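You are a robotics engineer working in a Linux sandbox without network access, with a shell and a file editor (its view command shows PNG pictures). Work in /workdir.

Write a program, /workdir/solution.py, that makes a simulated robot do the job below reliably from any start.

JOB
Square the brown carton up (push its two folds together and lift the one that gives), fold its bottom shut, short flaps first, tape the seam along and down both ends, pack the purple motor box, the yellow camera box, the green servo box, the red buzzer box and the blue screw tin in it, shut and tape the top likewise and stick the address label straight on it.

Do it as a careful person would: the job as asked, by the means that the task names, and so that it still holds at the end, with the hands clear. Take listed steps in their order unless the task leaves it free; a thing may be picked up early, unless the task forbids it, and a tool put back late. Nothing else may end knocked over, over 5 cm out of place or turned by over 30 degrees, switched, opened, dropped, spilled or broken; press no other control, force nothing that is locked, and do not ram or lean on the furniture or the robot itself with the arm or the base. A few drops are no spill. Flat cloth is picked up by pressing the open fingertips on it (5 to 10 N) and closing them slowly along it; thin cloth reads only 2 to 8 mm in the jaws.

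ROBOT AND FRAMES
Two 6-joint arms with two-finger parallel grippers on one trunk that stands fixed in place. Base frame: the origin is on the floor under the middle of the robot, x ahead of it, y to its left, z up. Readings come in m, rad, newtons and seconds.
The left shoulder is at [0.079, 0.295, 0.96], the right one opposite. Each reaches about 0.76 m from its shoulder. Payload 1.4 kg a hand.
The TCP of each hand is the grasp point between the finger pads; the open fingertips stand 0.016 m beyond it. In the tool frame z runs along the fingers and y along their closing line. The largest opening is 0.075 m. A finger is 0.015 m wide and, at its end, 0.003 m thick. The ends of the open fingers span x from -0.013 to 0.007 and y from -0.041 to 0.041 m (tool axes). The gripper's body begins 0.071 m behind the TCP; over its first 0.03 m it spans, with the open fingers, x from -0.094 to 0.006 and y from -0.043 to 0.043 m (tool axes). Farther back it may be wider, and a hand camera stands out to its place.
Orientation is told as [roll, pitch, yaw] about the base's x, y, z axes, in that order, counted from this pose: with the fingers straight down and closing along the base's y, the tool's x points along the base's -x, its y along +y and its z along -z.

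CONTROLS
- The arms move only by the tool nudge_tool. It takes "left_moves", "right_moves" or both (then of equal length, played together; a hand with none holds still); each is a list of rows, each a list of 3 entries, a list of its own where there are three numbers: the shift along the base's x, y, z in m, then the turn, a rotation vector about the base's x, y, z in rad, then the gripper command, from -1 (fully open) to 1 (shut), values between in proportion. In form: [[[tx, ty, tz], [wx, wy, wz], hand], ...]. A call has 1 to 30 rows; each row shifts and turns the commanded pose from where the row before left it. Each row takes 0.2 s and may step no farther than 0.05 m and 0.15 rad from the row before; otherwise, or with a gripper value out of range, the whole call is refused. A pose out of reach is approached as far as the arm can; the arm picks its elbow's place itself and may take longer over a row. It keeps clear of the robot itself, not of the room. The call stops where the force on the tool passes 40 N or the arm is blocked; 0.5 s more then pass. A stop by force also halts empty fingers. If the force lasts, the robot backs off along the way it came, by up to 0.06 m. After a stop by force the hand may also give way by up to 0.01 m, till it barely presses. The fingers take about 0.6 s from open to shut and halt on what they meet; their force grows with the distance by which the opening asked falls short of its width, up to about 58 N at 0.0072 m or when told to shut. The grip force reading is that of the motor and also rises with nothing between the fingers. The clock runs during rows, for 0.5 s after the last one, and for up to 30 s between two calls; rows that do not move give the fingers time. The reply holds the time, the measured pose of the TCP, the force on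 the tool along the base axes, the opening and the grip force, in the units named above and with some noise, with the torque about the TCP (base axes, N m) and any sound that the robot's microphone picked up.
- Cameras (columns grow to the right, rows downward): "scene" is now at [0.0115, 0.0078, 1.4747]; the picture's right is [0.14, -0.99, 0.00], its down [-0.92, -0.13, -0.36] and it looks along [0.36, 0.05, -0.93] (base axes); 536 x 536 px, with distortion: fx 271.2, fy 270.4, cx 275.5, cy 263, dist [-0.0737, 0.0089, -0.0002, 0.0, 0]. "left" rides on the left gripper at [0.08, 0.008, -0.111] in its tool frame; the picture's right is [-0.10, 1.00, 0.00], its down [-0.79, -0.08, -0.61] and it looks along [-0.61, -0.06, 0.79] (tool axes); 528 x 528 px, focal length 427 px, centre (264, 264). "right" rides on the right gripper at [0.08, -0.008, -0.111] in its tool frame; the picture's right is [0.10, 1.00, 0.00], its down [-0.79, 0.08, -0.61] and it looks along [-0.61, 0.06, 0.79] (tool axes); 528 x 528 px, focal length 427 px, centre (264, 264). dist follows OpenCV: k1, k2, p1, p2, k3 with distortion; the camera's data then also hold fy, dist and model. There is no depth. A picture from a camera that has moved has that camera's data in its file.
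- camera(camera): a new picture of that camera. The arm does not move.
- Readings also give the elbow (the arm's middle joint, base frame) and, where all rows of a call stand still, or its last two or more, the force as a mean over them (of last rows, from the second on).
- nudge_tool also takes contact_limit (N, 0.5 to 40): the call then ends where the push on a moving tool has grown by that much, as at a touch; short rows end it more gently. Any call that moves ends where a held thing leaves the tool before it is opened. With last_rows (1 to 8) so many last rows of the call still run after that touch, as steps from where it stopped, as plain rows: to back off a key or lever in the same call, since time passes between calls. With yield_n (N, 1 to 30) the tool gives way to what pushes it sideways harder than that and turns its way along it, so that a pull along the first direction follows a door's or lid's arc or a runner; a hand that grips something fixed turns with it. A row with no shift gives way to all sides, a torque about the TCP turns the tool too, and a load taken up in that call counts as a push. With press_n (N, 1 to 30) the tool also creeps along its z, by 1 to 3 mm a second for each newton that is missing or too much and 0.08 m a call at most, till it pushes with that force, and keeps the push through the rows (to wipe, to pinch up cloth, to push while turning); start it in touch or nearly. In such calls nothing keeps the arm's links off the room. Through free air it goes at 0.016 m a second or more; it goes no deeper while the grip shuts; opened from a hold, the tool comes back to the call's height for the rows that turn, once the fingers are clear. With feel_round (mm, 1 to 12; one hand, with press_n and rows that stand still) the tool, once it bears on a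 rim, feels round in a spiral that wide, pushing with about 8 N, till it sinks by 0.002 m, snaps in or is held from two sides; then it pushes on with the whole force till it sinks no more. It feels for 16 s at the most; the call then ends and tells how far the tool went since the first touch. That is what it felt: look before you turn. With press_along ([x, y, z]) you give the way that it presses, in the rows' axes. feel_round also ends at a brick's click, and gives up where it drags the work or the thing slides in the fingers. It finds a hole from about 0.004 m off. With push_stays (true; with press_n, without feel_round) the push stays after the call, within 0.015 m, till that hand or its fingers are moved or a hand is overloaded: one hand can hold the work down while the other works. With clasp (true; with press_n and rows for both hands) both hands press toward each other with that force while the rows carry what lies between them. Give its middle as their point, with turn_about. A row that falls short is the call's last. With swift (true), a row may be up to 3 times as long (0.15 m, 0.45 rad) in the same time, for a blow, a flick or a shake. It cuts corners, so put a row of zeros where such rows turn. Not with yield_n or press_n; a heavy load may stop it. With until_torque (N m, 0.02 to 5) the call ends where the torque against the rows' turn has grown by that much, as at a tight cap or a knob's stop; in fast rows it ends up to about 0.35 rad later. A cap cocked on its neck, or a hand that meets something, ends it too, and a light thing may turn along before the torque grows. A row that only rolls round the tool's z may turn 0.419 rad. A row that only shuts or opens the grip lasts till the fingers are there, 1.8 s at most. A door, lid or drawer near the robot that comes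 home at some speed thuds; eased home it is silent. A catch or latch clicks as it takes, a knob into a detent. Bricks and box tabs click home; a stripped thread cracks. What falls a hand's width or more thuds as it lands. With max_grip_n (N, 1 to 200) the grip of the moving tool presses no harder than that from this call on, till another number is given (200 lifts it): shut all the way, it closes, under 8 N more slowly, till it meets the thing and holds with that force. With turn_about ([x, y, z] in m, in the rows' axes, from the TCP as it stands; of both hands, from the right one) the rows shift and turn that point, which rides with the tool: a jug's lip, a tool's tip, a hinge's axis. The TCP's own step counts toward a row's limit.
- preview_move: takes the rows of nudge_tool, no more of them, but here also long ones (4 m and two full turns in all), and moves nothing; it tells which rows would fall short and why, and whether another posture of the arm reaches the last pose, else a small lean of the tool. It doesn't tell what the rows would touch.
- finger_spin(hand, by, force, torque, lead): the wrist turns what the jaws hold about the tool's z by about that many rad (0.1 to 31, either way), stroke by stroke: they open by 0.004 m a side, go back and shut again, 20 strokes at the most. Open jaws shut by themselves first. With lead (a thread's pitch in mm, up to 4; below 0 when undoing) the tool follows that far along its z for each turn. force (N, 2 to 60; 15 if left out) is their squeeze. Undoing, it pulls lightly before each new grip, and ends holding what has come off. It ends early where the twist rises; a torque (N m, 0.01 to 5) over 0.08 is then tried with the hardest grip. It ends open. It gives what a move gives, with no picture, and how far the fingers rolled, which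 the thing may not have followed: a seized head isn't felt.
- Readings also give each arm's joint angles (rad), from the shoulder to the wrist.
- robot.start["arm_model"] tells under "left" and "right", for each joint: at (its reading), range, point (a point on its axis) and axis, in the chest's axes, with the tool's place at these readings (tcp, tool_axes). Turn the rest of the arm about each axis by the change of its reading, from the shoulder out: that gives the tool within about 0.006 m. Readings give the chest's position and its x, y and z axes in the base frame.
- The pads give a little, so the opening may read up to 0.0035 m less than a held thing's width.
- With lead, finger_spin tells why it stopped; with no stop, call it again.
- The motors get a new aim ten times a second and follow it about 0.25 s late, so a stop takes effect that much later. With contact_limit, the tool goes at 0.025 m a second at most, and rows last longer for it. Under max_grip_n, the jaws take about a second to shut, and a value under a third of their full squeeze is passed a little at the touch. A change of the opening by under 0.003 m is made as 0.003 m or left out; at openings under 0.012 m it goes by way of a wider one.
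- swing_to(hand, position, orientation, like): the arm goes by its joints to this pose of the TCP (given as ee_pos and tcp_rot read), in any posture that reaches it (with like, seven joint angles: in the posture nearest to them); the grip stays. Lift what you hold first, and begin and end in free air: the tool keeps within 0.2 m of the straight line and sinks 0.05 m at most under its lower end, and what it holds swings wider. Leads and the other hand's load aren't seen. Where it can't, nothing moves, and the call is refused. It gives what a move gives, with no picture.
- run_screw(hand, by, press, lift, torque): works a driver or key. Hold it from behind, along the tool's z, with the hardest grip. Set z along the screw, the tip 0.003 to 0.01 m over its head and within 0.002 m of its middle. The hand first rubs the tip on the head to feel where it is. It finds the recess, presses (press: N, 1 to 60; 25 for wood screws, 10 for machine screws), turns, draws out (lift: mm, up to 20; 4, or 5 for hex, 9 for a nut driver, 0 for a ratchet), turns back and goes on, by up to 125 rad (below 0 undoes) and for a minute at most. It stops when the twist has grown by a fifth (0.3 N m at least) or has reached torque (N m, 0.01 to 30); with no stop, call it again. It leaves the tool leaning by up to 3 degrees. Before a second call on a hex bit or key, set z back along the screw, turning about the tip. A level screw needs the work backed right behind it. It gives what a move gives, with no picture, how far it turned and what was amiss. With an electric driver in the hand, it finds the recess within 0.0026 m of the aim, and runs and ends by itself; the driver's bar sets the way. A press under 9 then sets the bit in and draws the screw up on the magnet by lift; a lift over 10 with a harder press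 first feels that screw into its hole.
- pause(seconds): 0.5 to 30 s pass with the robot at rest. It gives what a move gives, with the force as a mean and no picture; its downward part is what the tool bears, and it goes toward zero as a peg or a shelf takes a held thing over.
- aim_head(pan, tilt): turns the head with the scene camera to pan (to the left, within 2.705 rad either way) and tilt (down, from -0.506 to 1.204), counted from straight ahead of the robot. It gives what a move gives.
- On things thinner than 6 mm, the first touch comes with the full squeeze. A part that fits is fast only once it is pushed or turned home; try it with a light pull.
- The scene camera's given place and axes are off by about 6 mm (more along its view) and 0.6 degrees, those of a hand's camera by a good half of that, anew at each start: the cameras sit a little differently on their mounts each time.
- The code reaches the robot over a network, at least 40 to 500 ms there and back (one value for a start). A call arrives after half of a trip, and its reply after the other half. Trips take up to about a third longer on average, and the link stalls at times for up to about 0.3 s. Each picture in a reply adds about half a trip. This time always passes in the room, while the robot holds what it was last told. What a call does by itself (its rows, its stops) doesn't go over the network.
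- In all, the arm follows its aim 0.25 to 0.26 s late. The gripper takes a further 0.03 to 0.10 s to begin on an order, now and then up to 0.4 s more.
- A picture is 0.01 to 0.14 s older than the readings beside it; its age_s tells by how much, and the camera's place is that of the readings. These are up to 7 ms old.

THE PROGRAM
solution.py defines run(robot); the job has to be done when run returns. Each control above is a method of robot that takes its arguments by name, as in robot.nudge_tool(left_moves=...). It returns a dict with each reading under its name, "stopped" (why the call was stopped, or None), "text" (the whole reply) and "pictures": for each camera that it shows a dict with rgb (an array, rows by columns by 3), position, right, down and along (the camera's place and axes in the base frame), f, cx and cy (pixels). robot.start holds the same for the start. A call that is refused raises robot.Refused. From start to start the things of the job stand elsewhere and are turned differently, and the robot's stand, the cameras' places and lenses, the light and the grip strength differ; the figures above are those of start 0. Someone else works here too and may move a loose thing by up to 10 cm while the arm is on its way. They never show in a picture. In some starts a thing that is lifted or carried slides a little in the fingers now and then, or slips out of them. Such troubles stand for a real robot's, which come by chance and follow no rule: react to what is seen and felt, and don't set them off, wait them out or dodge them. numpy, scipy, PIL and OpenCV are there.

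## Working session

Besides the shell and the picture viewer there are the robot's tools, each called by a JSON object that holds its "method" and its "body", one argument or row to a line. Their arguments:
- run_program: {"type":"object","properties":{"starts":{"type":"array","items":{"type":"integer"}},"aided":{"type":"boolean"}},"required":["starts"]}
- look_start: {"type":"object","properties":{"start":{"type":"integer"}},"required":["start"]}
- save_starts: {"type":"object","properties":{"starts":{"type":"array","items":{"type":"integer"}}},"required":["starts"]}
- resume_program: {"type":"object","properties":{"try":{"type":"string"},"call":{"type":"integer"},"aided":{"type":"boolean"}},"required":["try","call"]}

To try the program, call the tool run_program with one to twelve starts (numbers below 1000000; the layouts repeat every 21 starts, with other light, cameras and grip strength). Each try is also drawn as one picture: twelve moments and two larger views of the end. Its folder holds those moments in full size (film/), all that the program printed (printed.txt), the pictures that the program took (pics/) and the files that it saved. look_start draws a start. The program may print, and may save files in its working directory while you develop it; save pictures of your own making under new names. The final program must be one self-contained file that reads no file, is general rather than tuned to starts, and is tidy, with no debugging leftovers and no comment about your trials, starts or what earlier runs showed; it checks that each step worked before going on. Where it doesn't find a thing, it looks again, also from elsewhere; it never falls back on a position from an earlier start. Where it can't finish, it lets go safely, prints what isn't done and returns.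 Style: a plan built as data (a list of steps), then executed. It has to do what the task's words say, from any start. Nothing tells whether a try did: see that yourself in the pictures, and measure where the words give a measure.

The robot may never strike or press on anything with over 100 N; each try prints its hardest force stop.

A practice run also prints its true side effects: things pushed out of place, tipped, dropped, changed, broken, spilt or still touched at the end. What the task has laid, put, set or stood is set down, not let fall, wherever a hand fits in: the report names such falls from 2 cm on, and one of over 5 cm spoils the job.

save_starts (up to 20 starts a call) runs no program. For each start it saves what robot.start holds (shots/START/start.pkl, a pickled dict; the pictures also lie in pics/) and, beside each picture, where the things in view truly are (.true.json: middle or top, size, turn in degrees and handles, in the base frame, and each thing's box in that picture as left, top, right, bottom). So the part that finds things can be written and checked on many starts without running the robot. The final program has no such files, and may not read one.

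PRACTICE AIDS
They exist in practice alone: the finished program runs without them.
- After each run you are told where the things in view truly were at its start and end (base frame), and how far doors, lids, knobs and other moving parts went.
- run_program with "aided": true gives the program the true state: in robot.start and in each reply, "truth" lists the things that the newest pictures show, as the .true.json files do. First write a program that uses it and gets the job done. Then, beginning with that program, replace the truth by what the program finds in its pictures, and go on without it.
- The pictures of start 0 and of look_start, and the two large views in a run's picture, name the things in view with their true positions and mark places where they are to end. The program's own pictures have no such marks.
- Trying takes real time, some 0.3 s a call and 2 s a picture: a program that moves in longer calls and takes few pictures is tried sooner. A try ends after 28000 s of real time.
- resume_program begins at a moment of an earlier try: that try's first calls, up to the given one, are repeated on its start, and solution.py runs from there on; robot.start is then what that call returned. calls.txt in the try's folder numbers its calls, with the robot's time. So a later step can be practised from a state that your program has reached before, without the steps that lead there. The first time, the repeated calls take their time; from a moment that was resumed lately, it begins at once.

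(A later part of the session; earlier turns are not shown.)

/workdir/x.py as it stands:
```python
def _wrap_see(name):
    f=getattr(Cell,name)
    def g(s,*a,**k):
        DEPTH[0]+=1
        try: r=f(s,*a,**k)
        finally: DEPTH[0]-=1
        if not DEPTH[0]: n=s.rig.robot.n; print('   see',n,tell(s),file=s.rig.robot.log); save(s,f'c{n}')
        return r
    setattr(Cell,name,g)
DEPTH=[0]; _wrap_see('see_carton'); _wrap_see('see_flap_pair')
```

```bash
cd /workdir && ls && wc -l src/*.py && cat build.py && diff -r src src_1020
```

```text
__pycache__
ba.py
build.py
cal0.py
collect.py
d1.txt
d2.txt
dry.py
dv.py
e1.py
e2.py
e3.py
e4.py
e4.txt
e5.py
e5.txt
e6.py
e6.txt
e7.txt
e8.txt
e9.txt
ed.py
endv.py
f1.txt
f2.txt
kin0.py
last.sh
lay.py
lib.py
mods.py
mont.py
ov.py
pics
plan.py
pnp.py
prim.py
pv.py
rep.sh
runs
see.py
shots
solution.py
src
src_0300
src_0420
src_0500
src_0525
src_0630
src_0725
src_0920
src_1020
start0
t.py
t1.py
t10.py
t11.py
t12.py
t13.py
t14.py
t15.py
t16.py
t17.py
t18.py
t19.py
t2.py
t20.py
t21.py
t22.py
t23.py
t24.py
t25.py
t26.py
t27.py
t28.py
t29.py
t3.py
t30.py
t31.py
t32.py
t33.py
t34.py
t35.py
t36.py
t37.py
t4.py
t40.py
t41.py
t42.py
t43.py
t44.py
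t45.py
t46.py
t47.py
t48.py
t49.py
t5.py
t50.py
t51.py
t52.py
t53.py
t54.py
t55.py
t56.py
t57.py
t58.py
t59.py
t6.py
t60.py
t61.py
t62.py
t63.py
t64.py
t65.py
t66.py
t67.py
t68.py
t69.py
t7.py
t70.py
t71.py
t72.py
t73.py
t74.py
t75.py
t8.py
t9.py
tail.py
v
x.py
x0.py
   170 src/a_geometry.py
   222 src/b_arms.py
   170 src/c_rig.py
   255 src/d_pictures.py
   244 src/e_things.py
   144 src/f_world.py
   310 src/g_cell.py
   331 src/h_opening.py
   251 src/i_folding.py
   221 src/j_packing.py
   368 src/k_taping.py
   154 src/l_label.py
    85 src/y_plan.py
  2925 total
"""build.py final | build.py FIRST LAST [RESUME] ; extra dev code in x.py"""
import sys,mods,os,re
s=mods.source(); a=sys.argv[1:]
if a[0]!='final':
    s+=open('/workdir/tail.py').read()+f"FIRST,LAST,RESUME={a[0]},{a[1]},{a[2] if len(a)>2 else None!r}\n"+open('/workdir/x.py').read()
    if len(a)>2:
        d,n=a[2].split('/'); print([l[:40] for l in open(f'/workdir/runs/{d}/printed.txt') if l.startswith(f'[{n[1:]}]')])
open('/workdir/solution.py','w').write(s); compile(s,'s','exec')
diff -r src/h_opening.py src_1020/h_opening.py
204,205c204,205
<     centre, radius = -X * WIDTH / 2 * cos(skew), 0.13 if skew < FLAT else 0.1
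<     turn = np.degrees(np.cross(spots - centre, normals)[..., 2] * travels / radius ** 2)
---
>     centre = -X * WIDTH / 2 * cos(skew)
>     turn = np.degrees(np.cross(spots - centre, normals)[..., 2] * travels / 0.1 ** 2)
211,212c211,212
<     """Pushes the lying carton by its rim, at table height, to where it is nearer to its best place. Returns whether
<     there was a way to."""
---
>     """Pushes the half open carton by its rim, at table height, to where it is nearer to its best place. Returns
>     whether there was a way to."""
216,217d215
<     if carton.skew < FLAT:
<         marks = np.r_[marks, -0.16, -0.19, -0.22, -0.25]
260,262c258
<     """Lifts the fold until the carton stays square, and moves the carton where it has not the room for that. A flat
<     one is slid as long as it follows the fingers; else it is pushed."""
<     lifts, last_place = 0, np.zeros(3)
---
>     lifts = 0
266d261
<         place, flat = cell.carton.place, cell.carton.skew < FLAT
269c264,265
<         astray = flat and lifts > 1 and detour(place - opening_place(cell)) > 0.08
---
>         flat = cell.carton.skew < FLAT
>         astray = flat and lifts > 1 and detour(cell.carton.place - opening_place(cell)) > 0.08
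273,274c269
<             continue
<         if flat and detour(place - last_place) > 0.03 or not push_carton(cell):
---
>         elif flat or not push_carton(cell):
276c271
<         lifts, last_place = 0, place
---
>             lifts = 0
```

```bash
cd /workdir && cat src/l_label.py src/y_plan.py
```

```text
# ---------------------------------------------------------------------------------------------------------------------
# The label
# ---------------------------------------------------------------------------------------------------------------------

LABEL_BITE = 0.018                                      # how far the fingertips reach over the label's free end
LABEL_ASIDE = 0.033                                     # from the seam to the label's middle


def label_axes(ahead, slope, swing, turn):
    """Tool axes with the jaws above and below a label that slopes down ahead; the fingers are swung in its plane."""
    down, across = times(cos(slope), ahead) - times(sin(slope), Z), np.cross(Z, ahead)
    return tool(times(cos(swing), down) + times(sin(swing), across),
                times(turn * cos(swing), across) - times(turn * sin(swing), down))


def taking_poses(feeder, slope, swing, turn):
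    """Waypoints for the left hand to pinch the label's free end and to pull it off the feeder."""
    centre, A = feeder.pose()
    s = LABEL_BITE - LABEL[0] / 2 - vec(0.058, 0.038, 0.023, 0.01, 0, 0.002, 0.01, 0.023, 0.038, 0.048)
    z = vec(0.005, 0, 0, 0, 0, 0.012, 0.03, 0.055, 0.08, 0.12)
    return at(centre - times(s, A[:, 0]) + times(z, Z), label_axes(-A[:, 0], slope, swing, turn), TIP)


def laying_poses(carton, slope, swing, turn, side):
    """Waypoints for the left hand to lay the label on one side of the seam, far end first, and to draw back."""
    ahead, z = carton.side(X)[2], vec(0.1, 0.08, 0.068, 0.055, 0.04, 0.025, 0.014, 0.007)
    s = np.r_[[-0.02] * 3, LABEL[0] / 2 - np.sqrt((LABEL[0] - LABEL_BITE) ** 2 - z[3:] ** 2)]
    s, z = np.r_[s, s[-1] - vec(0.008, 0.016, 0.025, 0.04, 0.06)], np.r_[z, 0.0146, 0.016, 0.018, 0.021, 0.05]
    points = label_middle(carton, side) + times(s, ahead) + times(z, Z)
    return at(points, label_axes(ahead, np.maximum(slope - 6, 22), swing, turn), TIP)


def label_middle(carton, side):
    return carton.pose()[0] + HALF[2] * Z + times(side * LABEL_ASIDE, np.cross(Z, carton.side(X)[2]))


def plan_label(cell, grip=None):
    """The grip on the label (slope, swing, turn), the left hand's waypoints for taking and for laying it, and the
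    right hand's for pressing it on. With a grip given, the label has been taken already."""
    carton, balls = cell.carton, hand_balls(0.03)
    *grips, side = options(*(np.reshape(grip, (3, 1)) if grip else ((20, 28, 36), range(-60, 61, 15), (-1, 1))), (1, -1))
    taking, laying = ([np.broadcast_to(part, poses[0].shape + part.shape[3:]) for part in poses] for poses in
                      (taking_poses(cell.world[FEEDER], *grips), laying_poses(carton, *grips, side)))
    whole = [Box(*carton.pose(), HALF)]
    cost = 0.01 * grips[0] + 0.003 * np.abs(grips[1]) + 0.03 * (grips[2] - side)
    cost += fouling(whole, laying, balls[balls[:, 2] < -0.05], 0) + (0 if grip else fouling(whole, taking, balls, 0.012))
    poses = laying if grip else [np.concatenate(pair, 1) for pair in zip(taking, laying)]
    choice = best_of(cell.choose('left', poses, 0.03, cost, (FEEDER, CARTON), [Box(*carton.pose(), HALF - 0.024 * Z)]))
    taking, laying = choice.way[:-laying[0].shape[1]], choice.way[-laying[0].shape[1]:]
    ahead, arm = carton.side(X)[2], cell.rig.arms['left']
    points = label_middle(carton, side[choice.index, 0]) + times(vec(0.038, 0.005), ahead)
    dabs = plan_dabs(cell, 'right', points, ahead, range(0, 360, 30), arm.balls(arm.joints(*laying[7]), hand_balls(0.014)))
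    return [values[choice.index, 0] for values in grips], taking, laying, best_of(dabs).way


def plan_dabs(cell, hand, points, ahead, swings, other=None):
    """A choice of waypoints for the fingertips: over, close to and on each of some points on the carton."""
    across = np.cross(Z, ahead)
    pitch, swing, turn = options((10, 20, 30, 40), swings, (1, -1))
    R = tool(leaning(yawed(swing) @ across, pitch), times(turn, across))
    poses = at((points[:, None] + times(vec(0.022, 0.008, 0), Z)).reshape(-1, 3), R, TIP + 0.002 * Z)
    top = Box(*cell.carton.pose(), HALF - 0.022 * Z)
    return cell.choose(hand, poses, 0, 0.003 * pitch, (CARTON,), [top], other, 0.02)


def dab(cell, hand, way):
    """Presses the fingertips on a point."""
    servo = Servo(cell.rig)
    servo.go({hand: way[1]}, step=0.02)
    servo.lead[hand] = level(servo.lead[hand])
    servo.press({hand: way[2:]}, {hand: 8 * Z}, step=0.006, hold=1)


def take_label(cell, taking, laying):
    rig, servo, ahead = cell.rig, Servo(cell.rig), cell.carton.side(X)[2]
    cell.travel('left', taking[0], 0.032)
    taking = cell.confirm(FEEDER, taking, 'left', 'scene')
    servo.follow('left', taking[:5], 0.008)
    rig.jaws('left', 0, max_grip_n=200)
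    servo.follow('left', taking[5:], 0.008)
    cell.expect(FEEDER, loaded=False)
    cell.load['left'] = np.array([np.r_[TIP + (s * ahead + y * np.cross(Z, ahead) + z * Z) @ laying[0][1], 0.02]
                                  for y in (-0.02, 0.02) for s, z in ((0.02, -0.012), (0.06, -0.045))])


def carton_stays(cell):
    """Whether the carton is still where it was; if it is not, its new place is taken over."""
    try:
        cell.confirm(CARTON, [], 'scene')
    except Moved:
        return False
    return True


def lay_label(cell):
    """The left hand lays the label down, far end first; the right one presses it on before the left one lets go."""
    rig, servo, (grip, taking, laying, dabs) = cell.rig, Servo(cell.rig), plan_label(cell)
    take_label(cell, taking, laying)
    try:
        for _ in range(3):
            cell.travel('left', laying[0])
            if carton_stays(cell):
                break
            laying, dabs = plan_label(cell, grip)[2:]
    finally:
        cell.load['left'] = NO_LOAD
    servo.follow('left', laying[1:8], 0.008)
    cell.travel('right', dabs[0], 0)
    dab(cell, 'right', dabs[:3])
    rig.go({'right': [dabs[1], dabs[0]]}, step=0.02)
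    dab(cell, 'right', dabs[3:])
    rig.jaws('left', 0.014)
    servo.follow('left', laying[8:], 0.008)
    rig.go({'right': [dabs[4], dabs[3]]}, step=0.02)


def press_label(cell, label):
    """Presses the label on, spot by spot, since rubbing would drag the carton along."""
    middle, R = label.pose()
    across = np.tile((0.026, 0, -0.026, -0.026, 0, 0.026), 3)[:15]
    points = middle + np.c_[np.linspace(0.049, -0.049, 15), across, [-0.001] * 15] @ R.T
    choice = best_of(*(plan_dabs(cell, hand, points, R[:, 0], (0, 180)) for hand in SIDE))
    hand, way = choice.hand, choice.way
    cell.travel(hand, way[0], 0)
    for i in range(0, len(way), 3):
        dab(cell, hand, way[i:i + 3])
        cell.rig.go({hand: [way[i]] + way[i + 3:i + 4]}, step=0.015)


def find_label(cell):
    cell.look(CARTON)
    middle, R = cell.carton.pose()
    places = [level(middle + side * LABEL_ASIDE * R[:, 1], cell.carton.place[2]) for side in (1, -1)]
    label, result = max((cell.world.refine(CARTON, Label(place), cell.pictures('scene'), 2) for place in places),
                        key=lambda pair: pair[1].match)
    require(result.match > GOOD_MATCH, 'the label is not on the carton')
    return label


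def stick_label(cell):
    cell.look(CARTON)
    feeder, result = cell.world.refine(FEEDER, cell.world[FEEDER].changed(loaded=True), cell.pictures('scene'))
    if result.match > GOOD_MATCH:
        cell.world.things[FEEDER] = feeder
        lay_label(cell)
    label = find_label(cell)
    for _ in range(2):
        press_label(cell, label)
        before, label = label, find_label(cell)
        if norm(label.place[:2] - before.place[:2]) < 0.012:
            break
    if abs(wrap(label.place[2] - cell.carton.place[2], 180)) > 8:
        print('The label is not straight.')

# ---------------------------------------------------------------------------------------------------------------------
# The plan
# ---------------------------------------------------------------------------------------------------------------------

Step = namedtuple('Step', 'text action arguments', defaults=[()])

PLAN = [
    Step('find the things and calibrate the arms', get_ready),
    Step('square the carton up', square_up),
    Step('stand it bottom up', stand_up),
    Step('slide it in front of the robot', slide_to, [SHORT_FLAP_SPOT]),
    Step("fold the bottom's short flaps", fold_bottom_short_flaps),
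    Step('lay the tape gun ready', lay_gun_crosswise),
    Step('turn the carton for taping', slide_to, [TAPING_SPOT]),
    Step("fold the bottom's long flaps", fold_long_flaps),
    Step('tape the bottom', tape_seam),
    Step('turn the carton over', turn_over),
    Step('turn it for packing', slide_to, [PACKING_SPOT]),
    Step("bend the top's short flaps out", flare_short_flaps),
    *(Step(f'pack the {name}', pack, [name]) for name in SLOTS),
    Step("fold the top's short flaps", fold_top_short_flaps),
    Step('turn the carton for taping', slide_to, [TAPING_SPOT]),
    Step("fold the top's long flaps", fold_long_flaps),
    Step('tape the top', tape_seam),
    Step('stick the label on', stick_label),
    Step('put the tape gun back', put_gun_back),
    Step('take the hands clear', Cell.park),
]


def let_go_safely(cell):
    """Takes the hands up and away from the work, and sets down what they hold."""
    rig = cell.rig
    for hand in SIDE:
        if rig.width[hand] == 0 and rig.opening(hand) > 0.001 and not len(cell.load[hand]):
            rig.jaws(hand, 0.03)
        if not cell.parked(hand):
            rig.nudge(hand, 0.04 * Z, step=0.01)
    try:
        for hand, held in list(cell.held.items()):
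            set_down(cell, hand, held.way)
            cell.world.things[held.name] = held.item
        if cell.grip:
            cell.park('left')
            lay_gun(cell)
        cell.park()
    except Trouble as trouble:
        print(f'Letting go: {trouble}')


def carry_out(cell, step):
    """Does a step, making room and trying again where need be. Returns what went wrong in the end, if anything."""
    failures, pending = [], {}                          # pending: things to set aside, with the space to keep out of
    for _ in range(16):
        try:
            for name in reversed(list(pending)):
                cell.look(name)
                if not set_aside(cell, name, pending[name]):
                    cell.stuck.add(name)
                del pending[name]
            step.action(cell, *step.arguments)
            cell.stuck.clear()
            return None
        except InTheWay as trouble:
            further = {name: joined(trouble.swept, *pending.values()) for name in trouble.names if name not in pending}
            if not further:
                cell.stuck.add(pending.popitem()[0])
            pending.update(further)
        except Trouble as trouble:
            print(f'{step.text}: {trouble}')
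            failures += [trouble] * (not isinstance(trouble, Moved))
            let_go_safely(cell)
            if len(failures) == 4:
                break
    return str(failures[-1] if failures else 'there is no room')


def run(robot):
    cell = Cell(robot)
    for index, step in enumerate(PLAN):
        if reason := carry_out(cell, step):
            print(f'Stopped, because {reason}. Not done: ' + '; '.join(step.text for step in PLAN[index:]))
            return
    print('The carton is packed, taped and labelled.')
```

```bash
cd /workdir && cat src/h_opening.py
```

```text
# ---------------------------------------------------------------------------------------------------------------------
# Squaring the carton up and standing it on end
# ---------------------------------------------------------------------------------------------------------------------

OVERFOLD = 133                                          # the folds spring back from here to square
FLAT = 6                                                # up to this skew the carton counts as flat
ON_LEDGE, ON_TOP = 0.0030, 0.0105                       # heights of fingertips that press on the flat carton
PINCH = 0.057                                           # how far from its hinge a flap is pinched


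def lying_frame(carton):
    """The middle of the wall on the table, the way to the fold that stays down, and the way to the bottom flaps."""
    p, R = Thing.pose(carton)
    return level(p, TABLE), R[:, 0], R[:, 1]


def lean_limit(cell):
    """How far the lying carton can be folded over before it meets something."""
    boxes, (middle, along, _) = cell.world.boxes(CARTON, BENCH, BOARD), lying_frame(cell.carton)
    for skew in range(80, OVERFOLD + 3, 3):
        centres, radii = cell.carton.changed(skew=skew).balls(0.01)
        overhang = (centres - middle) @ along > LENGTH / 2 + 0.005
        if overhang.any() and box_gaps(centres[overhang], radii[overhang], boxes).min() < 0:
            return skew - 5
    return OVERFOLD


def plan_hold(cell, swing, last):
    """Waypoints for the left fingertips: over the table, before the lower flap, at the upper layer's edge, down on
    the lower flap, and away. While the carton is flat, that flap juts out by a narrow ledge only."""
    (middle, along, near), skew = lying_frame(cell.carton), cell.carton.skew
    roomy = int(skew > 30)
    pitch, aside, turn = options((32, 36, 40, 28) + (46, 52) * roomy, (-0.015,) + (0.02, 0.05) * roomy, (1, -1))
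    inside = np.minimum((0.12 * tan(min(skew, 45)) - 0.004) * tan(pitch - 12), 0.008)
    out = vec(0.133, 0.131, 0.119, 0.113, 0.136) - inside * vec(0, 0, 1, 1, 0) + 0.008 * sin(swing)
    up = vec(0.03, 0.0068, 0.0068, 0.0025, 0.04) + inside * vec(0, 0.6, 0.5, 0, 0)
    R = yawed(-swing) @ tool(leaning(-near, pitch), times(turn, along))
    poses = at(middle + times(aside, along) + times(out, near) + times(up, Z), R, TIP)
    swept = [plate for angle in np.linspace(60, last, 6) for plate in cell.carton.changed(skew=angle).boxes()[3:]]
    backed = cell.world[BENCH].room(middle + times(aside, along) + times(out[:, 3:4], near)) > 0.001 - 0.02 * roomy
    cost = 0.005 * (np.abs(pitch - 32) + swing) + aside + np.where(backed, 0, np.inf)
    return cell.choose('left', poses, 0, cost, (CARTON, BENCH), swept)


def plan_lift(cell, angles, hold):
    """Waypoints for the right fingertips: high and low over the table, beside the fold that gives, and along its arc."""
    (middle, along, near), arm = lying_frame(cell.carton), cell.rig.arms['left']
    lean, pitch, aside, turn = options((30, 38, 45), range(0, 50, 12), (-0.015, 0, 0.015, 0.03), (1, -1))
    a, up = np.r_[[angles[0]] * 3, angles], np.r_[0.035, 0.014, 0, 0 * angles]
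    reach = np.r_[0.166, 0.166, 0.162, np.interp(angles, (0, 20, 100, OVERFOLD), (0.14, 0.136, 0.136, 0.13))]
    points = (middle - along * LENGTH / 2 + times(aside, near) - times(reach * cos(a), along)
              + times(0.001 + 0.008 * sin(pitch) + reach * sin(a) + up, Z))
    lean = np.minimum(lean + a, np.interp(a, (110, OVERFOLD), (45, 34)))
    R = tool(leaning(along, lean) - times(tan(pitch), near), times(turn, near))
    cost = 0.004 * pitch - 0.006 * lean[:, 3:4] - 2 * aside
    return cell.choose('right', at(points, R, TIP), 0, cost, (CARTON, BENCH),
                       other=arm.balls(arm.joints(*hold.way[3]), hand_balls(0)))


def plan_opening(cell):
    """The angles to lift the fold through and the choices for both hands; None if the carton has to be moved first."""
    skew, limit = cell.carton.skew, lean_limit(cell)
    for last in [OVERFOLD] * (limit == OVERFOLD) + [min(limit, 105)] * int(skew < 30):
        holds = [hold for swing in (0, 20, 40) if (hold := plan_hold(cell, swing, last)).way]
        for first in sorted({max(skew - below, 0) for below in (20, 11)}):
            angles = np.linspace(first, last, 2 + int((last - skew) / 11))
            pairs = [(hold, lift) for hold in holds if (lift := plan_lift(cell, angles, hold)).way]
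            if pairs:
                return angles, *map(best_of, max(pairs, key=lambda pair: pair[0].score + pair[1].score))
    return None


def press_down(cell, pose, lead):
    """Lowers the left fingertips until they touch, and presses without letting them slip back. Returns the height at
    which they come to rest."""
    rig, near = cell.rig, lying_frame(cell.carton)[2]
    rig.go({'left': shifted(pose, lead - 0.0035 * Z)}, step=0.002, hold=1)
    touch = rig.pose('left')[0] + level(lead) - 0.0015 * near, pose[1]
    rig.go({'left': rig.arms['left'].pressing(touch, 9 * Z + 1.5 * near)}, step=0.003, hold=2)
    return rig.place_of('left')[2] - TABLE


def hold_flap_down(cell, before, edge, down):
    """Slides the left fingertips in over the lower flap and presses on it. On the flat carton they feel for the upper
    layer's height first, and push against its edge as they sink; their height then tells if they are on the ledge."""
    rig, servo, near = cell.rig, Servo(cell.rig), lying_frame(cell.carton)[2]
    if cell.carton.skew >= FLAT:
        servo.follow('left', [before, before, edge, edge], 0.006)
        press_down(cell, down, servo.lead['left'])
        return
    top = shifted(down, (ON_TOP - ON_LEDGE) * Z - 0.006 * near)
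    servo.follow('left', [shifted(top, 0.009 * Z), shifted(top, 0.004 * Z)])
    error = np.clip(press_down(cell, top, level(servo.lead['left'])) - ON_TOP, -0.005, 0.004)
    rig.go({'left': [shifted(top, 0.003 * Z), shifted(top, 0.01 * Z), shifted(before, 0.012 * Z)]}, step=0.005)
    rise = error - 0.0018
    for attempt, deeper in enumerate((0.006, 0.014, 0.022)):
        if attempt:
            rig.go({'left': shifted(edge, servo.lead['left'] + 0.004 * Z - (deeper - 0.014) * near)}, step=0.008)
        start, end = before[0] - (deeper - 0.006) * near, edge[0] - deeper * near
        for u in (0, 0, 0.35, 0.7, 1):
            servo.go({'left': (start + (end - start) * u + rise * Z, before[1])})
        over_ledge = press_down(cell, shifted(down, error * Z - deeper * near), servo.lead['left']) - ON_LEDGE - error
        if -0.002 < over_ledge < 0.0035:
            break
        rise -= 0.0015 * (over_ledge > 0)


def layers_gape(carton, picture):
    """Whether the left hand's picture shows the dark edge of the upper layer well apart from that of the lower one."""
    middle, along, near = lying_frame(carton)
    out = np.linspace(0.125, 0.03, 96)
    pixels = picture.project(middle + times(np.linspace(-0.1, 0.1, 21), along)[:, None] + times(out, near) + CARD * Z)
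    pixels = pixels[sample(picture.clear, pixels).min(1) > 0.9]
    if len(pixels) < 2:
        return True
    red, green, _ = np.moveaxis(sample(picture.image, pixels), 2, 0)
    lower = out[np.argmax(red > green, 1)]
    upper = np.where(red < 0.5 * np.percentile(red, 95), out, 1).min(1)
    return np.median(lower - upper) > 0.016


def lift_fold(cell, angles, hold, lift):
    """The left hand holds the lower flap down while the right one pushes the fold that gives up and over."""
    ways = {'right': lift.way, 'left': hold.way}
    (_, over, beside, *arc), held = cell.approach_carton(ways, (0, 0), 'left').values()
    rig, before, servo, done = cell.rig, cell.carton, Servo(cell.rig, 0.015), 0
    hold_flap_down(cell, *held[1:4])
    try:
        servo.follow('right', [over, beside], 0.008)
        servo.lead['right'] += Z * max(rig.reply['right_ft_force'][2] - 5, 0) / 2000
        for done, (angle, pose) in enumerate(zip(angles, arc)):
            if angle < 65:
                rig.go({'right': shifted(pose, servo.lead['right'])}, step=0.008)
            else:
                servo.go({'right': pose}, step=0.012)
            if before.skew < FLAT and done == 3 and not layers_gape(before, *cell.pictures('left')):
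                return
        rig.call('pause', seconds=12)
        cell.expect(CARTON, skew=np.interp(angles[-1], (100, OVERFOLD), (50, 90)))
        cell.outcomes = [cell.carton] + [before.changed(skew=skew) for skew in (2, 22, 38, 56, 74)]
    finally:
        back = [pose for angle, pose in zip(angles[:done + 1], arc) if angle > cell.carton.skew - 28][::-1] or [over]
        rig.move({'right': back + [shifted(back[-1], -0.06 * back[-1][1][:, 2])]}, 0.02)
        rig.move({'left': [held[2], held[1], held[4]]}, 0.015)


def detour(change):
    """How much a change of place (x, y, yaw) amounts to."""
    return norm(change[..., :2]) + 0.003 * np.abs(wrap(change[..., 2]))


def opening_place(cell):
    """The best place for the next lift: the more the carton is open, the farther it reaches over to the left."""
    return work_spot(cell, OPENING_SPOT) + Y * (0.07 if cell.carton.skew < 30 else -0.015)


def fouling(boxes, poses, balls, least=0.003):
    """The cost of options of hand poses: infinite where some balls of the hand would come too near to boxes."""
    p, R = poses
    gaps = box_gaps(p[..., None, :] + balls[:, :3] @ np.swapaxes(R, -1, -2), balls[:, 3], boxes)
    return np.where(gaps.reshape(len(p), -1).min(1) > least, 0, np.inf)[:, None]


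def slide_carton(cell):
    """Presses the open fingertips on the flat carton, or on the lower flap of the half open one, and slides it as
    near to its best place as there is room."""
    carton, rig, goal, flat = cell.carton, cell.rig, opening_place(cell), cell.carton.skew < FLAT
    fixed = cell.world.boxes(CARTON, BENCH, *cell.items())
    least = np.minimum(box_gaps(*carton.balls(0.005), fixed) - 0.002, 0.005)
    shifts = grid(np.arange(-0.06, 0.061, 0.02), np.arange(-0.1, 0.101, 0.02), range(-40, 41, 10)).T
    x, facing, pitch = options(np.arange(-0.13 if flat else -0.06, 0.01, 0.03), range(0, 360, 30), (0, 15, 30))
    spot, corner = (vec(0, 0, 0.007), CORNER) if flat else (vec(0, 0.111, 0.004), HEEL)
    for shift in shifts[np.argsort(detour(shifts))]:
        require(detour(shift) < detour(carton.place - goal) - 0.015, 'the carton cannot be slid to a better place')
        course = np.linspace(carton.place, carton.place + wrap(goal + shift - carton.place), 7)
        sweep = joined(*(carton.changed(place=place).balls(0.005) for place in course))
        rim = carton.changed(place=course[-1] + 0.04 * level(heading(course[-1, 2]))).balls(0.005)
        if (box_gaps(*joined(sweep, rim), fixed) > least).all():
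            places, back = course[np.r_[0, 0, :7, 6]], np.r_[0.045, 0.009, np.zeros(7), 0.045]
            A = yawed(places[:, 2])
            R = A @ tool(leaning(heading(facing), pitch), -heading(facing) * np.sign(corner[0]))
            points = level(places, TABLE) + apply(A, spot + times(x, X))
            p, R = at(points - times(back, R[..., 2]), R, corner)
            cost = 0.004 * pitch + np.abs(x + 0.07)
            cost += 0 if flat else fouling(carton.boxes()[3:], (p[:, 2], R[:, 2]), hand_balls(OPEN))
            cost += np.where(cell.world[BENCH].room(points).min(1) > 0.015, 0, np.inf)[:, None]
            choices = [cell.choose(hand, (p, R), OPEN, cost, (CARTON, BENCH)) for hand in SIDE]
            if any(choice.way for choice in choices):
                break
    cell.need_room(sweep, carton.changed(place=course[-1]).surroundings(0.015))
    choice, servo = best_of(*choices), Servo(rig, 0.03)
    cell.travel(choice.hand, choice.way[0], OPEN)
    _, close, *along, away_pose = cell.confirm(CARTON, choice.way, 'scene')
    servo.follow(choice.hand, [close, along[0]])
    for pose in along + along[-1:]:
        servo.press({choice.hand: [pose]}, {choice.hand: 8 * Z}, corner, turn=0.06)
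    cell.expect(CARTON, place=course[-1])
    rig.go({choice.hand: away_pose}, step=0.01)


def pushed(place, skew, spots, normals, travels):
    """Where a lying carton gets when spots on its rim (in its own frame) are pushed inwards."""
    centre, radius = -X * WIDTH / 2 * cos(skew), 0.13 if skew < FLAT else 0.1
    turn = np.degrees(np.cross(spots - centre, normals)[..., 2] * travels / radius ** 2)
    shift = times(travels * np.sinc(turn / 360), apply(yawed(turn / 2), normals)) + centre - yawed(turn) @ centre
    return place + apply(yawed(place[..., 2]), shift) + times(turn, Z)


def push_carton(cell):
    """Pushes the lying carton by its rim, at table height, to where it is nearer to its best place. Returns whether
    there was a way to."""
    carton, world, goal = cell.carton, cell.world, opening_place(cell)
    marks = np.arange(-0.1, 0.101, 0.02)
    rim = [(vec(LENGTH / 2 + 0.002, y, 0), -X) for y in marks]
    if carton.skew < FLAT:
        marks = np.r_[marks, -0.16, -0.19, -0.22, -0.25]
    rim += [(vec(x, side * (LONG_HINGE + FLAP - 0.001), 0), -side * Y) for x in marks for side in (1, -1)]
    spots, normals = (np.array(part)[:, None] for part in zip(*rim))
    travels = np.arange(0, 0.125, 0.012) * np.minimum(1, 0.07 / np.abs(np.cross(spots, normals)[..., 2] + 1e-9))
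    places = pushed(carton.place, carton.skew, spots, normals, travels)
    then = pushed(places[:, :, None, None], carton.skew, spots, normals, travels)
    cost = 0.6 * detour(places - goal) + 0.4 * detour(then - goal).min((2, 3))
    body = carton.changed(place=np.zeros(3)).balls(0.005)[0][::3]
    bodies = level(places)[:, :, None] + body @ np.swapaxes(yawed(places[..., 2]), -1, -2)
    tips = level(places, TABLE + 0.001) + apply(yawed(places[..., 2]), spots - 0.003 * normals)
    cost += 9 * np.maximum.accumulate((world[BENCH].room(tips) < 0.002) | (world[BENCH].room(bodies.mean(2)) < 0.07), 1)
    for name in set(world.things) - {BENCH, CARTON}:
        gap = box_gaps(bodies, 0.005, world[name].boxes()).min(-1)
        bumps = np.maximum.accumulate(gap < np.minimum(gap[:, :1] - 0.001, 0.004), 1)
        cost += bumps * (0.03 + 0.01 * (name in cell.stuck) if name in SIZES else 9)
    lean, pitch, turn = options((0, 8, 16, 24), range(-45, 46, 15), (1, -1))
    for index in np.argsort(cost[:, 1:], axis=None)[:80]:
        i, count = index // (len(travels[0]) - 1), index % (len(travels[0]) - 1) + 2
        if cost[i, count - 1] > cost[i, 0] - 0.003:
            return False
        stops, along = np.r_[0, 0, :count, count - 1, count - 1], np.cross(Z, normals[i, 0])
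        R = yawed(places[i, stops, 2])
        back, up = np.r_[0.011, 0.009, [0] * count, 0.012, 0.014], np.r_[0.035, [0] * (count + 2), 0.035]
        p, R = at(tips[i, stops] - times(back, R @ normals[i, 0]) + times(up + 0.008 * np.abs(sin(pitch)), Z),
                  R @ tool(leaning(normals[i, 0], lean) + times(tan(pitch), along), times(turn, along)), TIP)
        penalty = 0.004 * (np.abs(pitch) + np.abs(lean - 8))
        penalty += fouling(carton.boxes()[3:], (p[:, 1], R[:, 1]), hand_balls(0))
        choices = [cell.choose(hand, (p, R), 0, penalty, (CARTON, BENCH), [world[BENCH].part(-0.008 * Z, Bench.half)])
                   for hand in SIDE]
        if any(choice.way for choice in choices):
            break
    else:
        return False
    cell.need_room(joined(*(carton.changed(place=place).balls(0.008) for place in places[i, :count])),
                   carton.changed(place=places[i, count - 1]).surroundings(0.025))
    choice, servo = best_of(*choices), Servo(cell.rig)
    cell.travel(choice.hand, choice.way[0], 0)
    servo.follow(choice.hand, cell.confirm(CARTON, choice.way, 'scene'), 0.012)
    cell.expect(CARTON, place=places[i, count - 1])
    return True


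def square_up(cell):
    """Lifts the fold until the carton stays square, and moves the carton where it has not the room for that. A flat
    one is slid as long as it follows the fingers; else it is pushed."""
    lifts, last_place = 0, np.zeros(3)
    for attempt in range(12):
        cell.look(CARTON)
        cell.see_carton(skew=8)
        place, flat = cell.carton.place, cell.carton.skew < FLAT
        if cell.carton.skew > 86 - attempt / 2:
            return
        astray = flat and lifts > 1 and detour(place - opening_place(cell)) > 0.08
        if not astray and (plan := plan_opening(cell)):
            lift_fold(cell, *plan)
            lifts += 1
            continue
        if flat and detour(place - last_place) > 0.03 or not push_carton(cell):
            slide_carton(cell)
        lifts, last_place = 0, place
    raise Trouble('the carton does not stay square')


def tip_over(cell):
    """Pinches the upper bottom flap, draws the carton near on its far edge and tips it over that edge."""
    carton, rig = cell.carton, cell.rig
    middle, along, near = lying_frame(carton)
    standing = carton.changed(lying=False)
    goal = work_spot(cell, SHORT_FLAP_SPOT)
    tilt = vec(0, 0, 0, 20, 22, 28, 36, 46, 57, 68, 75, 82, 90, 90)
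    drawn = vec(0, 0, 0, 0, 0.5, 0.85, 1, 1, 1, 1, 1, 1, 1, 1)
    first, turn, aside, yaw, nearer = options((65, 58), (1, -1), (-0.04, 0, 0.04), (75, 90, 105), (0, 0.03))
    pitch = np.minimum(first, vec(65, 65, 65, 60, 58, 52, 46, 38, 30, 28, 28, 28, 28, 28))
    yaws = carton.place[2] + wrap(yaw - carton.place[2]) * drawn
    edge = middle - near * (LONG_HINGE + FLAP)
    pivot = level(goal, TABLE) - heading(yaw - 90) * HALF[1] - times(nearer, X)
    A, B = yawed(yaws - 90), about(Y, tilt)
    hinge = edge + (pivot - edge) * drawn[:, None] + apply(A @ B, vec(-0.164, 0, 0.155) + times(aside, Y))
    R = A @ tool(leaning(X, pitch), times(turn, Y))
    p = hinge - PINCH * np.where(tilt[:, None] > 70, apply(A @ B, X), R[..., 2])
    p[:, :2] -= times(0.72 * PINCH * cos(pitch[:, :2]), Z)
    p[:, 0] -= 0.05 * R[:, 0, :, 2]
    p[:, -1] += 0.06 * Z
    cost = (0.004 * (np.abs(yaw - 90) + np.abs(yaw - carton.place[2])) + 2 * np.abs(aside) + 0.01 * (65 - first) + nearer
            + 9 * (cell.world[BENCH].room(pivot) < 0.025 + 0.11 * np.abs(sin(yaw - 90))))
    choice = best_of(*(cell.choose(hand, (p, R), 0.05, cost, (CARTON,)) for hand in SIDE))
    hand, yaw = choice.hand, yaw[choice.index, 0]
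    standing.place = level(pivot[choice.index, 0] + heading(yaw - 90) * HALF[1], yaw)
    edges = np.linspace(edge, pivot[choice.index, 0], 8)[:, None] + np.linspace(-0.11, 0.11, 9)[:, None] * along
    cell.need_room(joined(standing.balls(0.01), (edges + 0.01 * Z, 0.012)), standing.surroundings(0.03))
    cell.travel(hand, choice.way[0], 0.05)
    way = cell.confirm(CARTON, choice.way[:4], 'scene') + choice.way[4:]
    servo = Servo(rig)
    servo.follow(hand, way[:2])
    way = [shifted(pose, servo.lead[hand]) for pose in way]
    rig.go({hand: [way[1] + (0.03,), shifted(way[1], (way[2][0] - way[1][0]) / 2) + (0.015,), way[2] + (0,)]},
           hold=4, max_grip_n=200)
    if rig.opening(hand) < 0.001:
        rig.move({hand: [way[2] + (0.05,)] * 3 + [way[1], way[0]]}, 0.015)
        raise Trouble('the fingers missed the flap')
    cell.outcomes = [standing, carton]
    rig.go({hand: way[3:10]}, step=0.015, turn=0.06)
    rig.jaws(hand, 0.03)
    rig.go({hand: way[10:]}, step=0.01)


def stand_up(cell):
    for attempt in range(4):
        cell.look(CARTON)
        if not cell.carton.lying:
            return cell.see_carton(3, 5, 6)
        require(attempt < 3, 'the carton does not stay on end')
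        square_up(cell)
        tip_over(cell)
```

```bash
cd /workdir && (LAST=2 NOISE=1 timeout 500 python dry.py 4 13 2>&1 | tail -20); cat x0.py; cat tail.py
```

```text
4 163s/6s [1] aside blue 0.25, slide 0.48,0.12,91
13 295s/13s [1] aside blue 0.13, aside green 0.13, aside yellow 0.12, aside purple 0.05, slide 0.45,0.07,91, push 0.46,0.00,86
def _wrap_see(name):
    f=getattr(Cell,name)
    def g(s,*a,**k):
        DEPTH[0]+=1
        try: r=f(s,*a,**k)
        finally: DEPTH[0]-=1
        if not DEPTH[0]: n=s.rig.robot.n; print('   see',n,tell(s),file=s.rig.robot.log); save(s,f'c{n}')
        return r
    setattr(Cell,name,g)
DEPTH=[0]; _wrap_see('see_carton'); _wrap_see('see_flap_pair')


# ===== development tail (not part of the final program) =====
import pickle, sys, time, traceback
np.set_printoptions(precision=3, suppress=True, linewidth=200)
class Proxy:
    def __init__(s, robot): s.robot, s.start, s.n, s.truth, s.log = robot, robot.start, 0, {}, open('log.txt', 'w'); s.steps = open('steps.txt', 'w'); s.note(robot.start)
    def note(s, r):
        if r.get('truth') and r.get('pictures'): s.last = r['truth']; s.truth.update({t['name']: t for t in r['truth']})
    def tip(s, h, r):
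        if not CELL[0]: return ''
        g = CELL[0].rig; g.reply.update(r); return ','.join(f'{v:.1f}' for v in (g.place_of(h) - Z * TABLE) * 1000)
    def __getattr__(s, k):
        def f(**a):
            st = [f'{x.name}:{x.lineno}' for x in traceback.extract_stack()[:-1] if x.filename.endswith('solution.py') and x.name not in ('run', 'carry_out', 'call', 'move', '<lambda>', '<listcomp>', 'go', 'picture', 'pictures', 'nudge', 'jaws')][-2:]
            if s.n > 420 + 45 * LAST: raise RuntimeError('call budget')
            r = getattr(s.robot, k)(**a); s.n += 1; s.note(r)
            x = {q: v for q, v in r.items() if 'heard' in q or 'reach' in q}
            F = ' '.join(f"{h[0]}F{np.round(r[h+'_ft_force']).astype(int)} o{r[h+'_opening']*1000:.1f} {s.tip(h, r)}" for h in SIDE if h + '_moves' in a)
            print(s.n, f"{r.get('clock',0):.0f}", a.get('camera', k if k != 'nudge_tool' else len(a.get('left_moves') or a['right_moves'])), '/'.join(st), F, (r.get('stopped') or '')[:60], x or '', file=s.log, flush=True)
            if 'other arm' in str(x): print('   J', r['left_joint angles'], r['right_joint angles'], file=s.log)
            if (r.get('stopped') and 'contact_limit' not in a and 'crease' not in st[-1]) or str(list(x.values())).replace('rip','').replace('snap','').strip("[]', "): print('   !', s.n, st[-2:], (r.get('stopped') or '')[:70], str(list(x.values()))[:90] if x else '')
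            return r
        return f
def carton_true(T):
    A = []; B = []; W = {'front': (-Y * 0.0765, X), 'back': (Y * 0.0765, -X), 'left': (X * 0.112, Y), 'right': (-X * 0.112, -Y)}
    for t in T:
        n = t['name'].split()
        if n[0] != 'brown' or len(n) < 4 or n[2] not in W: continue
        c, ax = W[n[2]]
        if n[3] == 'wall': a = c; b = t['centre']; ax = -Z
        else: s = -1 if n[3] == 'bottom' else 1; a = c + Z * s * (0.045 if n[2] in ('front', 'back') else 0.042); b = t['pivot']; ax = -s * ax
        for k in (-0.06, 0.06): A.append(a + k * ax); B.append(np.array(b) + k * np.array(t['axis']))
    if len(A) < 4: return None
    A = np.array(A); B = np.array(B); R = Rotation.align_vectors(B - B.mean(0), A - A.mean(0))[0].as_matrix()
    return B.mean(0) - R @ A.mean(0), R
def tell(cell, look=False):
    P = cell.rig.robot; c = cell.world.things.get(CARTON)
    if look: cell.rig.call('camera', camera='scene')
    s = '' if not c else f'mine {c.place[0]:.3f},{c.place[1]:.3f},{c.place[2]:.0f} sk{c.skew:.0f} fl{c.flaps[1].round().astype(int)}'
    if P.truth:
        f = carton_true(P.last); t = P.truth['brown carton']
        if c and c.lying or not f: s += f" | true {t['centre'][:2]} {t['yaw']+180:.0f}"
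        else: s += f" | true {f[0][0]:.3f},{f[0][1]:.3f},{f[0][2]:.3f},{bearing(f[1][:,0]):.0f} up{f[1][2,2]:.2f}"
        s += ' ' + ' '.join(f"{''.join(w[0] for w in t['name'][13:].split()[:2]).upper()}{t['now']:.0f}" for t in sorted(P.last, key=lambda t: t['name'][-9:]) if 'now' in t and abs(t['now']) > 0.5)
    return s
class Loader(pickle.Unpickler):
    def find_class(s, m, n): return globals()[n] if n in globals() and isinstance(globals()[n], type) and m == __name__ else super().find_class(m, n)
class Saver(pickle.Pickler):
    def persistent_id(s, o): return 'robot' if isinstance(o, Proxy) else None
def save(cell, name):
    cell.rig.reply.pop('pictures', None)
    with open(f'{name}.pkl', 'wb') as f: Saver(f).dump((cell, cell.rig.robot.n, cell.rig.robot.truth))
_Trouble_init = Trouble.__init__
def _ti(s, *a):
    _Trouble_init(s, *a); print('   T', CELL[0].rig.robot.n, a[0][:70], [f'{x.name}:{x.lineno}' for x in traceback.extract_stack()[:-1] if x.filename.endswith('solution.py') and x.name not in ('run', 'carry_out', 'require', '__init__', 'best_of')][-3:])
Trouble.__init__ = _ti
CELL = [None]; FRESH_LAST = 99
def run(robot):
    P = Proxy(robot); sys.modules.setdefault(__name__, type(sys)(__name__)).__dict__.update(globals())
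    resumed = robot.start['clock'] > 1; first, last = (FIRST, LAST) if resumed or not RESUME else (0, FRESH_LAST)
    if resumed:
        L = Loader(open('/workdir/runs/' + RESUME + '.pkl', 'rb')); L.persistent_load = lambda i: P
        cell, P.n, P.truth = L.load(); cell.rig.reply.update(robot.start); P.last = list(P.truth.values())
    else: cell = Cell(P)
    CELL[0] = cell
    if 'before' in globals() and resumed: before(cell)
    for i, step in enumerate(PLAN):
        if not first <= i <= last: continue
        t0 = time.process_time(); why = carry_out(cell, step)
        print(f"[{i}] c{P.n} {cell.rig.reply['clock']:.0f}s cpu{time.process_time()-t0:.0f} {step.text[:22]}: {tell(cell)}", flush=True, file=P.log and sys.stdout if why or i == last else P.steps)
        if why: print('FAILED', why); save(cell, 'fail'); break
        save(cell, f's{i}')
    if 'after' in globals(): after(cell)
```

```bash
cd /workdir && cat src/c_rig.py; ls runs | tail -12
```

```text
# ---------------------------------------------------------------------------------------------------------------------
# The robot: moves and pictures in the calibrated frame
# ---------------------------------------------------------------------------------------------------------------------

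class Rig:
    """Sends moves to the robot and keeps track of what each hand was last told."""

    def __init__(self, robot):
        self.robot, self.reply, self.sounds = robot, dict(robot.start), []
        self.arms = {hand: Arm(hand) for hand in SIDE}
        self.head_mount = np.zeros(6)
        self.width = {hand: self.opening(hand) for hand in SIDE}
        self.aim, self.order, self.eye, self.fresh, self.gains = {}, {}, {}, {}, {}
        for hand in SIDE:
            self.take_over(hand)
            (p, R), camera = self.read_pose(hand), Picture(hand, robot.start['pictures'][hand], None)
            self.eye[hand] = (camera.p - p) @ R, R.T @ camera.R

    def call(self, control, **arguments):
        reply = getattr(self.robot, control)(**arguments)
        self.reply.update(reply)
        if control != 'camera':
            self.fresh.clear()
        self.sounds += [str(value) for key, value in reply.items() if 'heard' in key]
        return reply

    def opening(self, hand):
        return self.reply[hand + '_opening']

    def read_joints(self, hand):
        return np.delete(self.reply[hand + '_joint angles'], 2)

    def read_pose(self, hand):
        turn = Rotation.from_euler('xyz', self.reply[hand + '_tcp_rot']).as_matrix()
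        return np.array(self.reply[hand + '_ee_pos']), turn @ DOWN

    def joints(self, hand):
        return self.read_joints(hand) + self.arms[hand].slack(self.read_joints(hand))

    def pose(self, hand):
        return self.arms[hand].true_pose(self.read_pose(hand), self.read_joints(hand))

    def place_of(self, hand, spot=TIP):
        p, R = self.pose(hand)
        return p + R @ spot

    def take_over(self, hand):
        """After a stop the command of either hand is where that hand stands."""
        self.aim[hand], self.order[hand] = self.pose(hand), self.read_pose(hand)

    def off_course(self, hand):
        """Whether a free, empty hand rests farther from its order than the joints' friction accounts for."""
        (p, R), (p0, R0) = self.read_pose(hand), self.order[hand]
        return norm(p - p0) > 0.01 or norm(unspin(R @ R0.T)) > 0.05

    def renew_aim(self, hand):
        """After a change to the arm's model the same order means another aim."""
        self.aim[hand] = self.arms[hand].true_pose(self.order[hand], self.read_joints(hand))

    def picture(self, name):
        """A camera's picture; it is taken anew once the robot has moved."""
        if name not in self.fresh:
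            self.fresh[name] = self.call('camera', camera=name)['pictures'][name]
        joints = None if name == 'scene' else self.read_joints(name)
        picture = self.placed(Picture(name, self.fresh[name], joints, self.gains.get(name, 1.0)))
        self.gains[name] = picture.balance()
        for hand, arm in self.arms.items():
            arm.hide_in(picture, self.joints(hand), self.opening(hand))
        return picture

    def placed(self, picture, noise=0.0):
        """Gives a picture the true place of its camera."""
        (p, R), mount = picture.reading, self.head_mount
        if picture.name != 'scene':
            arm = self.arms[picture.name]
            (p, R), mount = arm.true_pose((p, R), picture.joints, noise), arm.mount
        picture.p, picture.R = p + R @ mount[:3], R @ spin(mount[3:])
        return picture

    def track(self, ways, step, turn):
        """Cuts the hands' lists of waypoints into equally many short steps."""
        now = {hand: self.aim[hand] + (self.width[hand],) for hand in ways}
        track = {hand: [] for hand in ways}
        for i in range(max(map(len, ways.values()))):
            legs = {}
            for hand, way in ways.items():
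                goal, (p, R, width) = way[min(i, len(way) - 1)], now[hand]
                require(np.isfinite(goal[0]).all(), 'a pose is out of reach')
                legs[hand] = goal[0] - p, unspin(goal[1] @ R.T), goal[2] if len(goal) > 2 else width
            count = int(max(max(norm(d) / step, norm(w) / turn) for d, w, _ in legs.values()) - 1e-6) + 1
            for hand, (d, w, width) in legs.items():
                for _ in range(count):
                    now[hand] = now[hand][0] + d / count, spin(w / count) @ now[hand][1], width
                    track[hand].append(now[hand])
        return track

    def move(self, ways, step=0.035, turn=0.12, hold=0, **options):
        """Moves one or both hands along straight lines through waypoints. Returns why it stopped short, if it did."""
        track = self.track({hand: way if isinstance(way, list) else [way] for hand, way in ways.items()}, step, turn)
        rows, orders = {hand: [] for hand in ways}, {hand: [] for hand in ways}
        for hand, arm in ((hand, self.arms[hand]) for hand in ways):
            track[hand] += track[hand][-1:] * hold
            last, order = self.aim[hand], self.order[hand]
            for goal in track[hand]:
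                new = order
                if norm(goal[0] - last[0]) + np.abs(goal[1] - last[1]).max() > 1e-7:
                    q = arm.joints(*goal[:2])
                    new = arm.reading_for(goal, q if np.isfinite(q).all() else self.joints(hand))
                rows[hand].append([(new[0] - order[0]).tolist(), unspin(new[1] @ order[1].T).round(9).tolist(),
                                   float(np.clip(1 - 2 * goal[2] / OPEN, -1, 1))])
                orders[hand].append(new)
                last, order = goal, new
        count = len(next(iter(rows.values())))
        for first in range(0, count, 30):
            end = min(first + 30, count)
            reply = self.call('nudge_tool', **{hand + '_moves': rows[hand][first:end] for hand in ways}, **options)
            short = any('out of reach' in key for key in reply)
            for hand in ways:
                self.aim[hand], self.width[hand] = track[hand][end - 1][:2], track[hand][end - 1][2]
                self.order[hand] = orders[hand][end - 1]
            if reply['stopped'] or short:
                for hand in SIDE if reply['stopped'] else ways:
                    self.take_over(hand)
                return reply['stopped'] or 'cut short, out of reach'
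        return None

    def go(self, ways, **options):
        stopped = self.move(ways, **options)
        require(not stopped, f'a move was {stopped}')

    def nudge(self, hand, shift, **options):
        return self.move({hand: shifted(self.aim[hand], shift)}, **options)

    def jaws(self, hand, width, **options):
        self.move({hand: self.aim[hand] + (width,)}, hold=3, **options)
        return self.opening(hand)


class Servo:
    """Moves hands in short calls and learns from each by how much the soft joints leave them behind."""

    def __init__(self, rig, limit=0.025):
        self.rig, self.limit = rig, limit
        self.lead = {hand: np.zeros(3) for hand in SIDE}
        self.miss = {hand: np.zeros(3) for hand in SIDE}

    def go(self, goals, step=0.008, **options):
        stopped = self.rig.move({hand: shifted(goal, self.lead[hand]) for hand, goal in goals.items()}, step, **options)
        require(not stopped or 'left the tool' in stopped, f'a move was {stopped}')
        for hand, goal in goals.items():
            self.miss[hand] = self.rig.pose(hand)[0] - goal[0]
            self.lead[hand] = np.clip(self.lead[hand] - 0.8 * self.miss[hand] * (not stopped), -self.limit, self.limit)

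    def follow(self, hand, way, step=0.015):
        for pose in way:
            self.go({hand: pose}, step)

    def press(self, ways, forces, spot=TIP, step=0.01, **options):
        """Moves along waypoints while the world pushes a spot of each hand with a force, which sets the depth."""
        self.rig.go({hand: [self.rig.arms[hand].pressing(shifted(pose, self.lead[hand]), forces[hand], spot)
                            for pose in way] for hand, way in ways.items()}, step=step, **options)
        for hand, way in ways.items():
            miss, normal = self.rig.pose(hand)[0] - way[-1][0], unit(forces[hand])
            self.miss[hand] = miss - normal * (miss @ normal)
            self.lead[hand] = np.clip(self.lead[hand] - 0.6 * self.miss[hand], -self.limit, self.limit)

    def worst(self):
        return max(norm(miss) for miss in self.miss.values())

102_start41
102_start52
102_start96
103_start52
104_start117
104_start22
104_start30
104_start32
104_start34
104_start35
104_start37
104_start57
```

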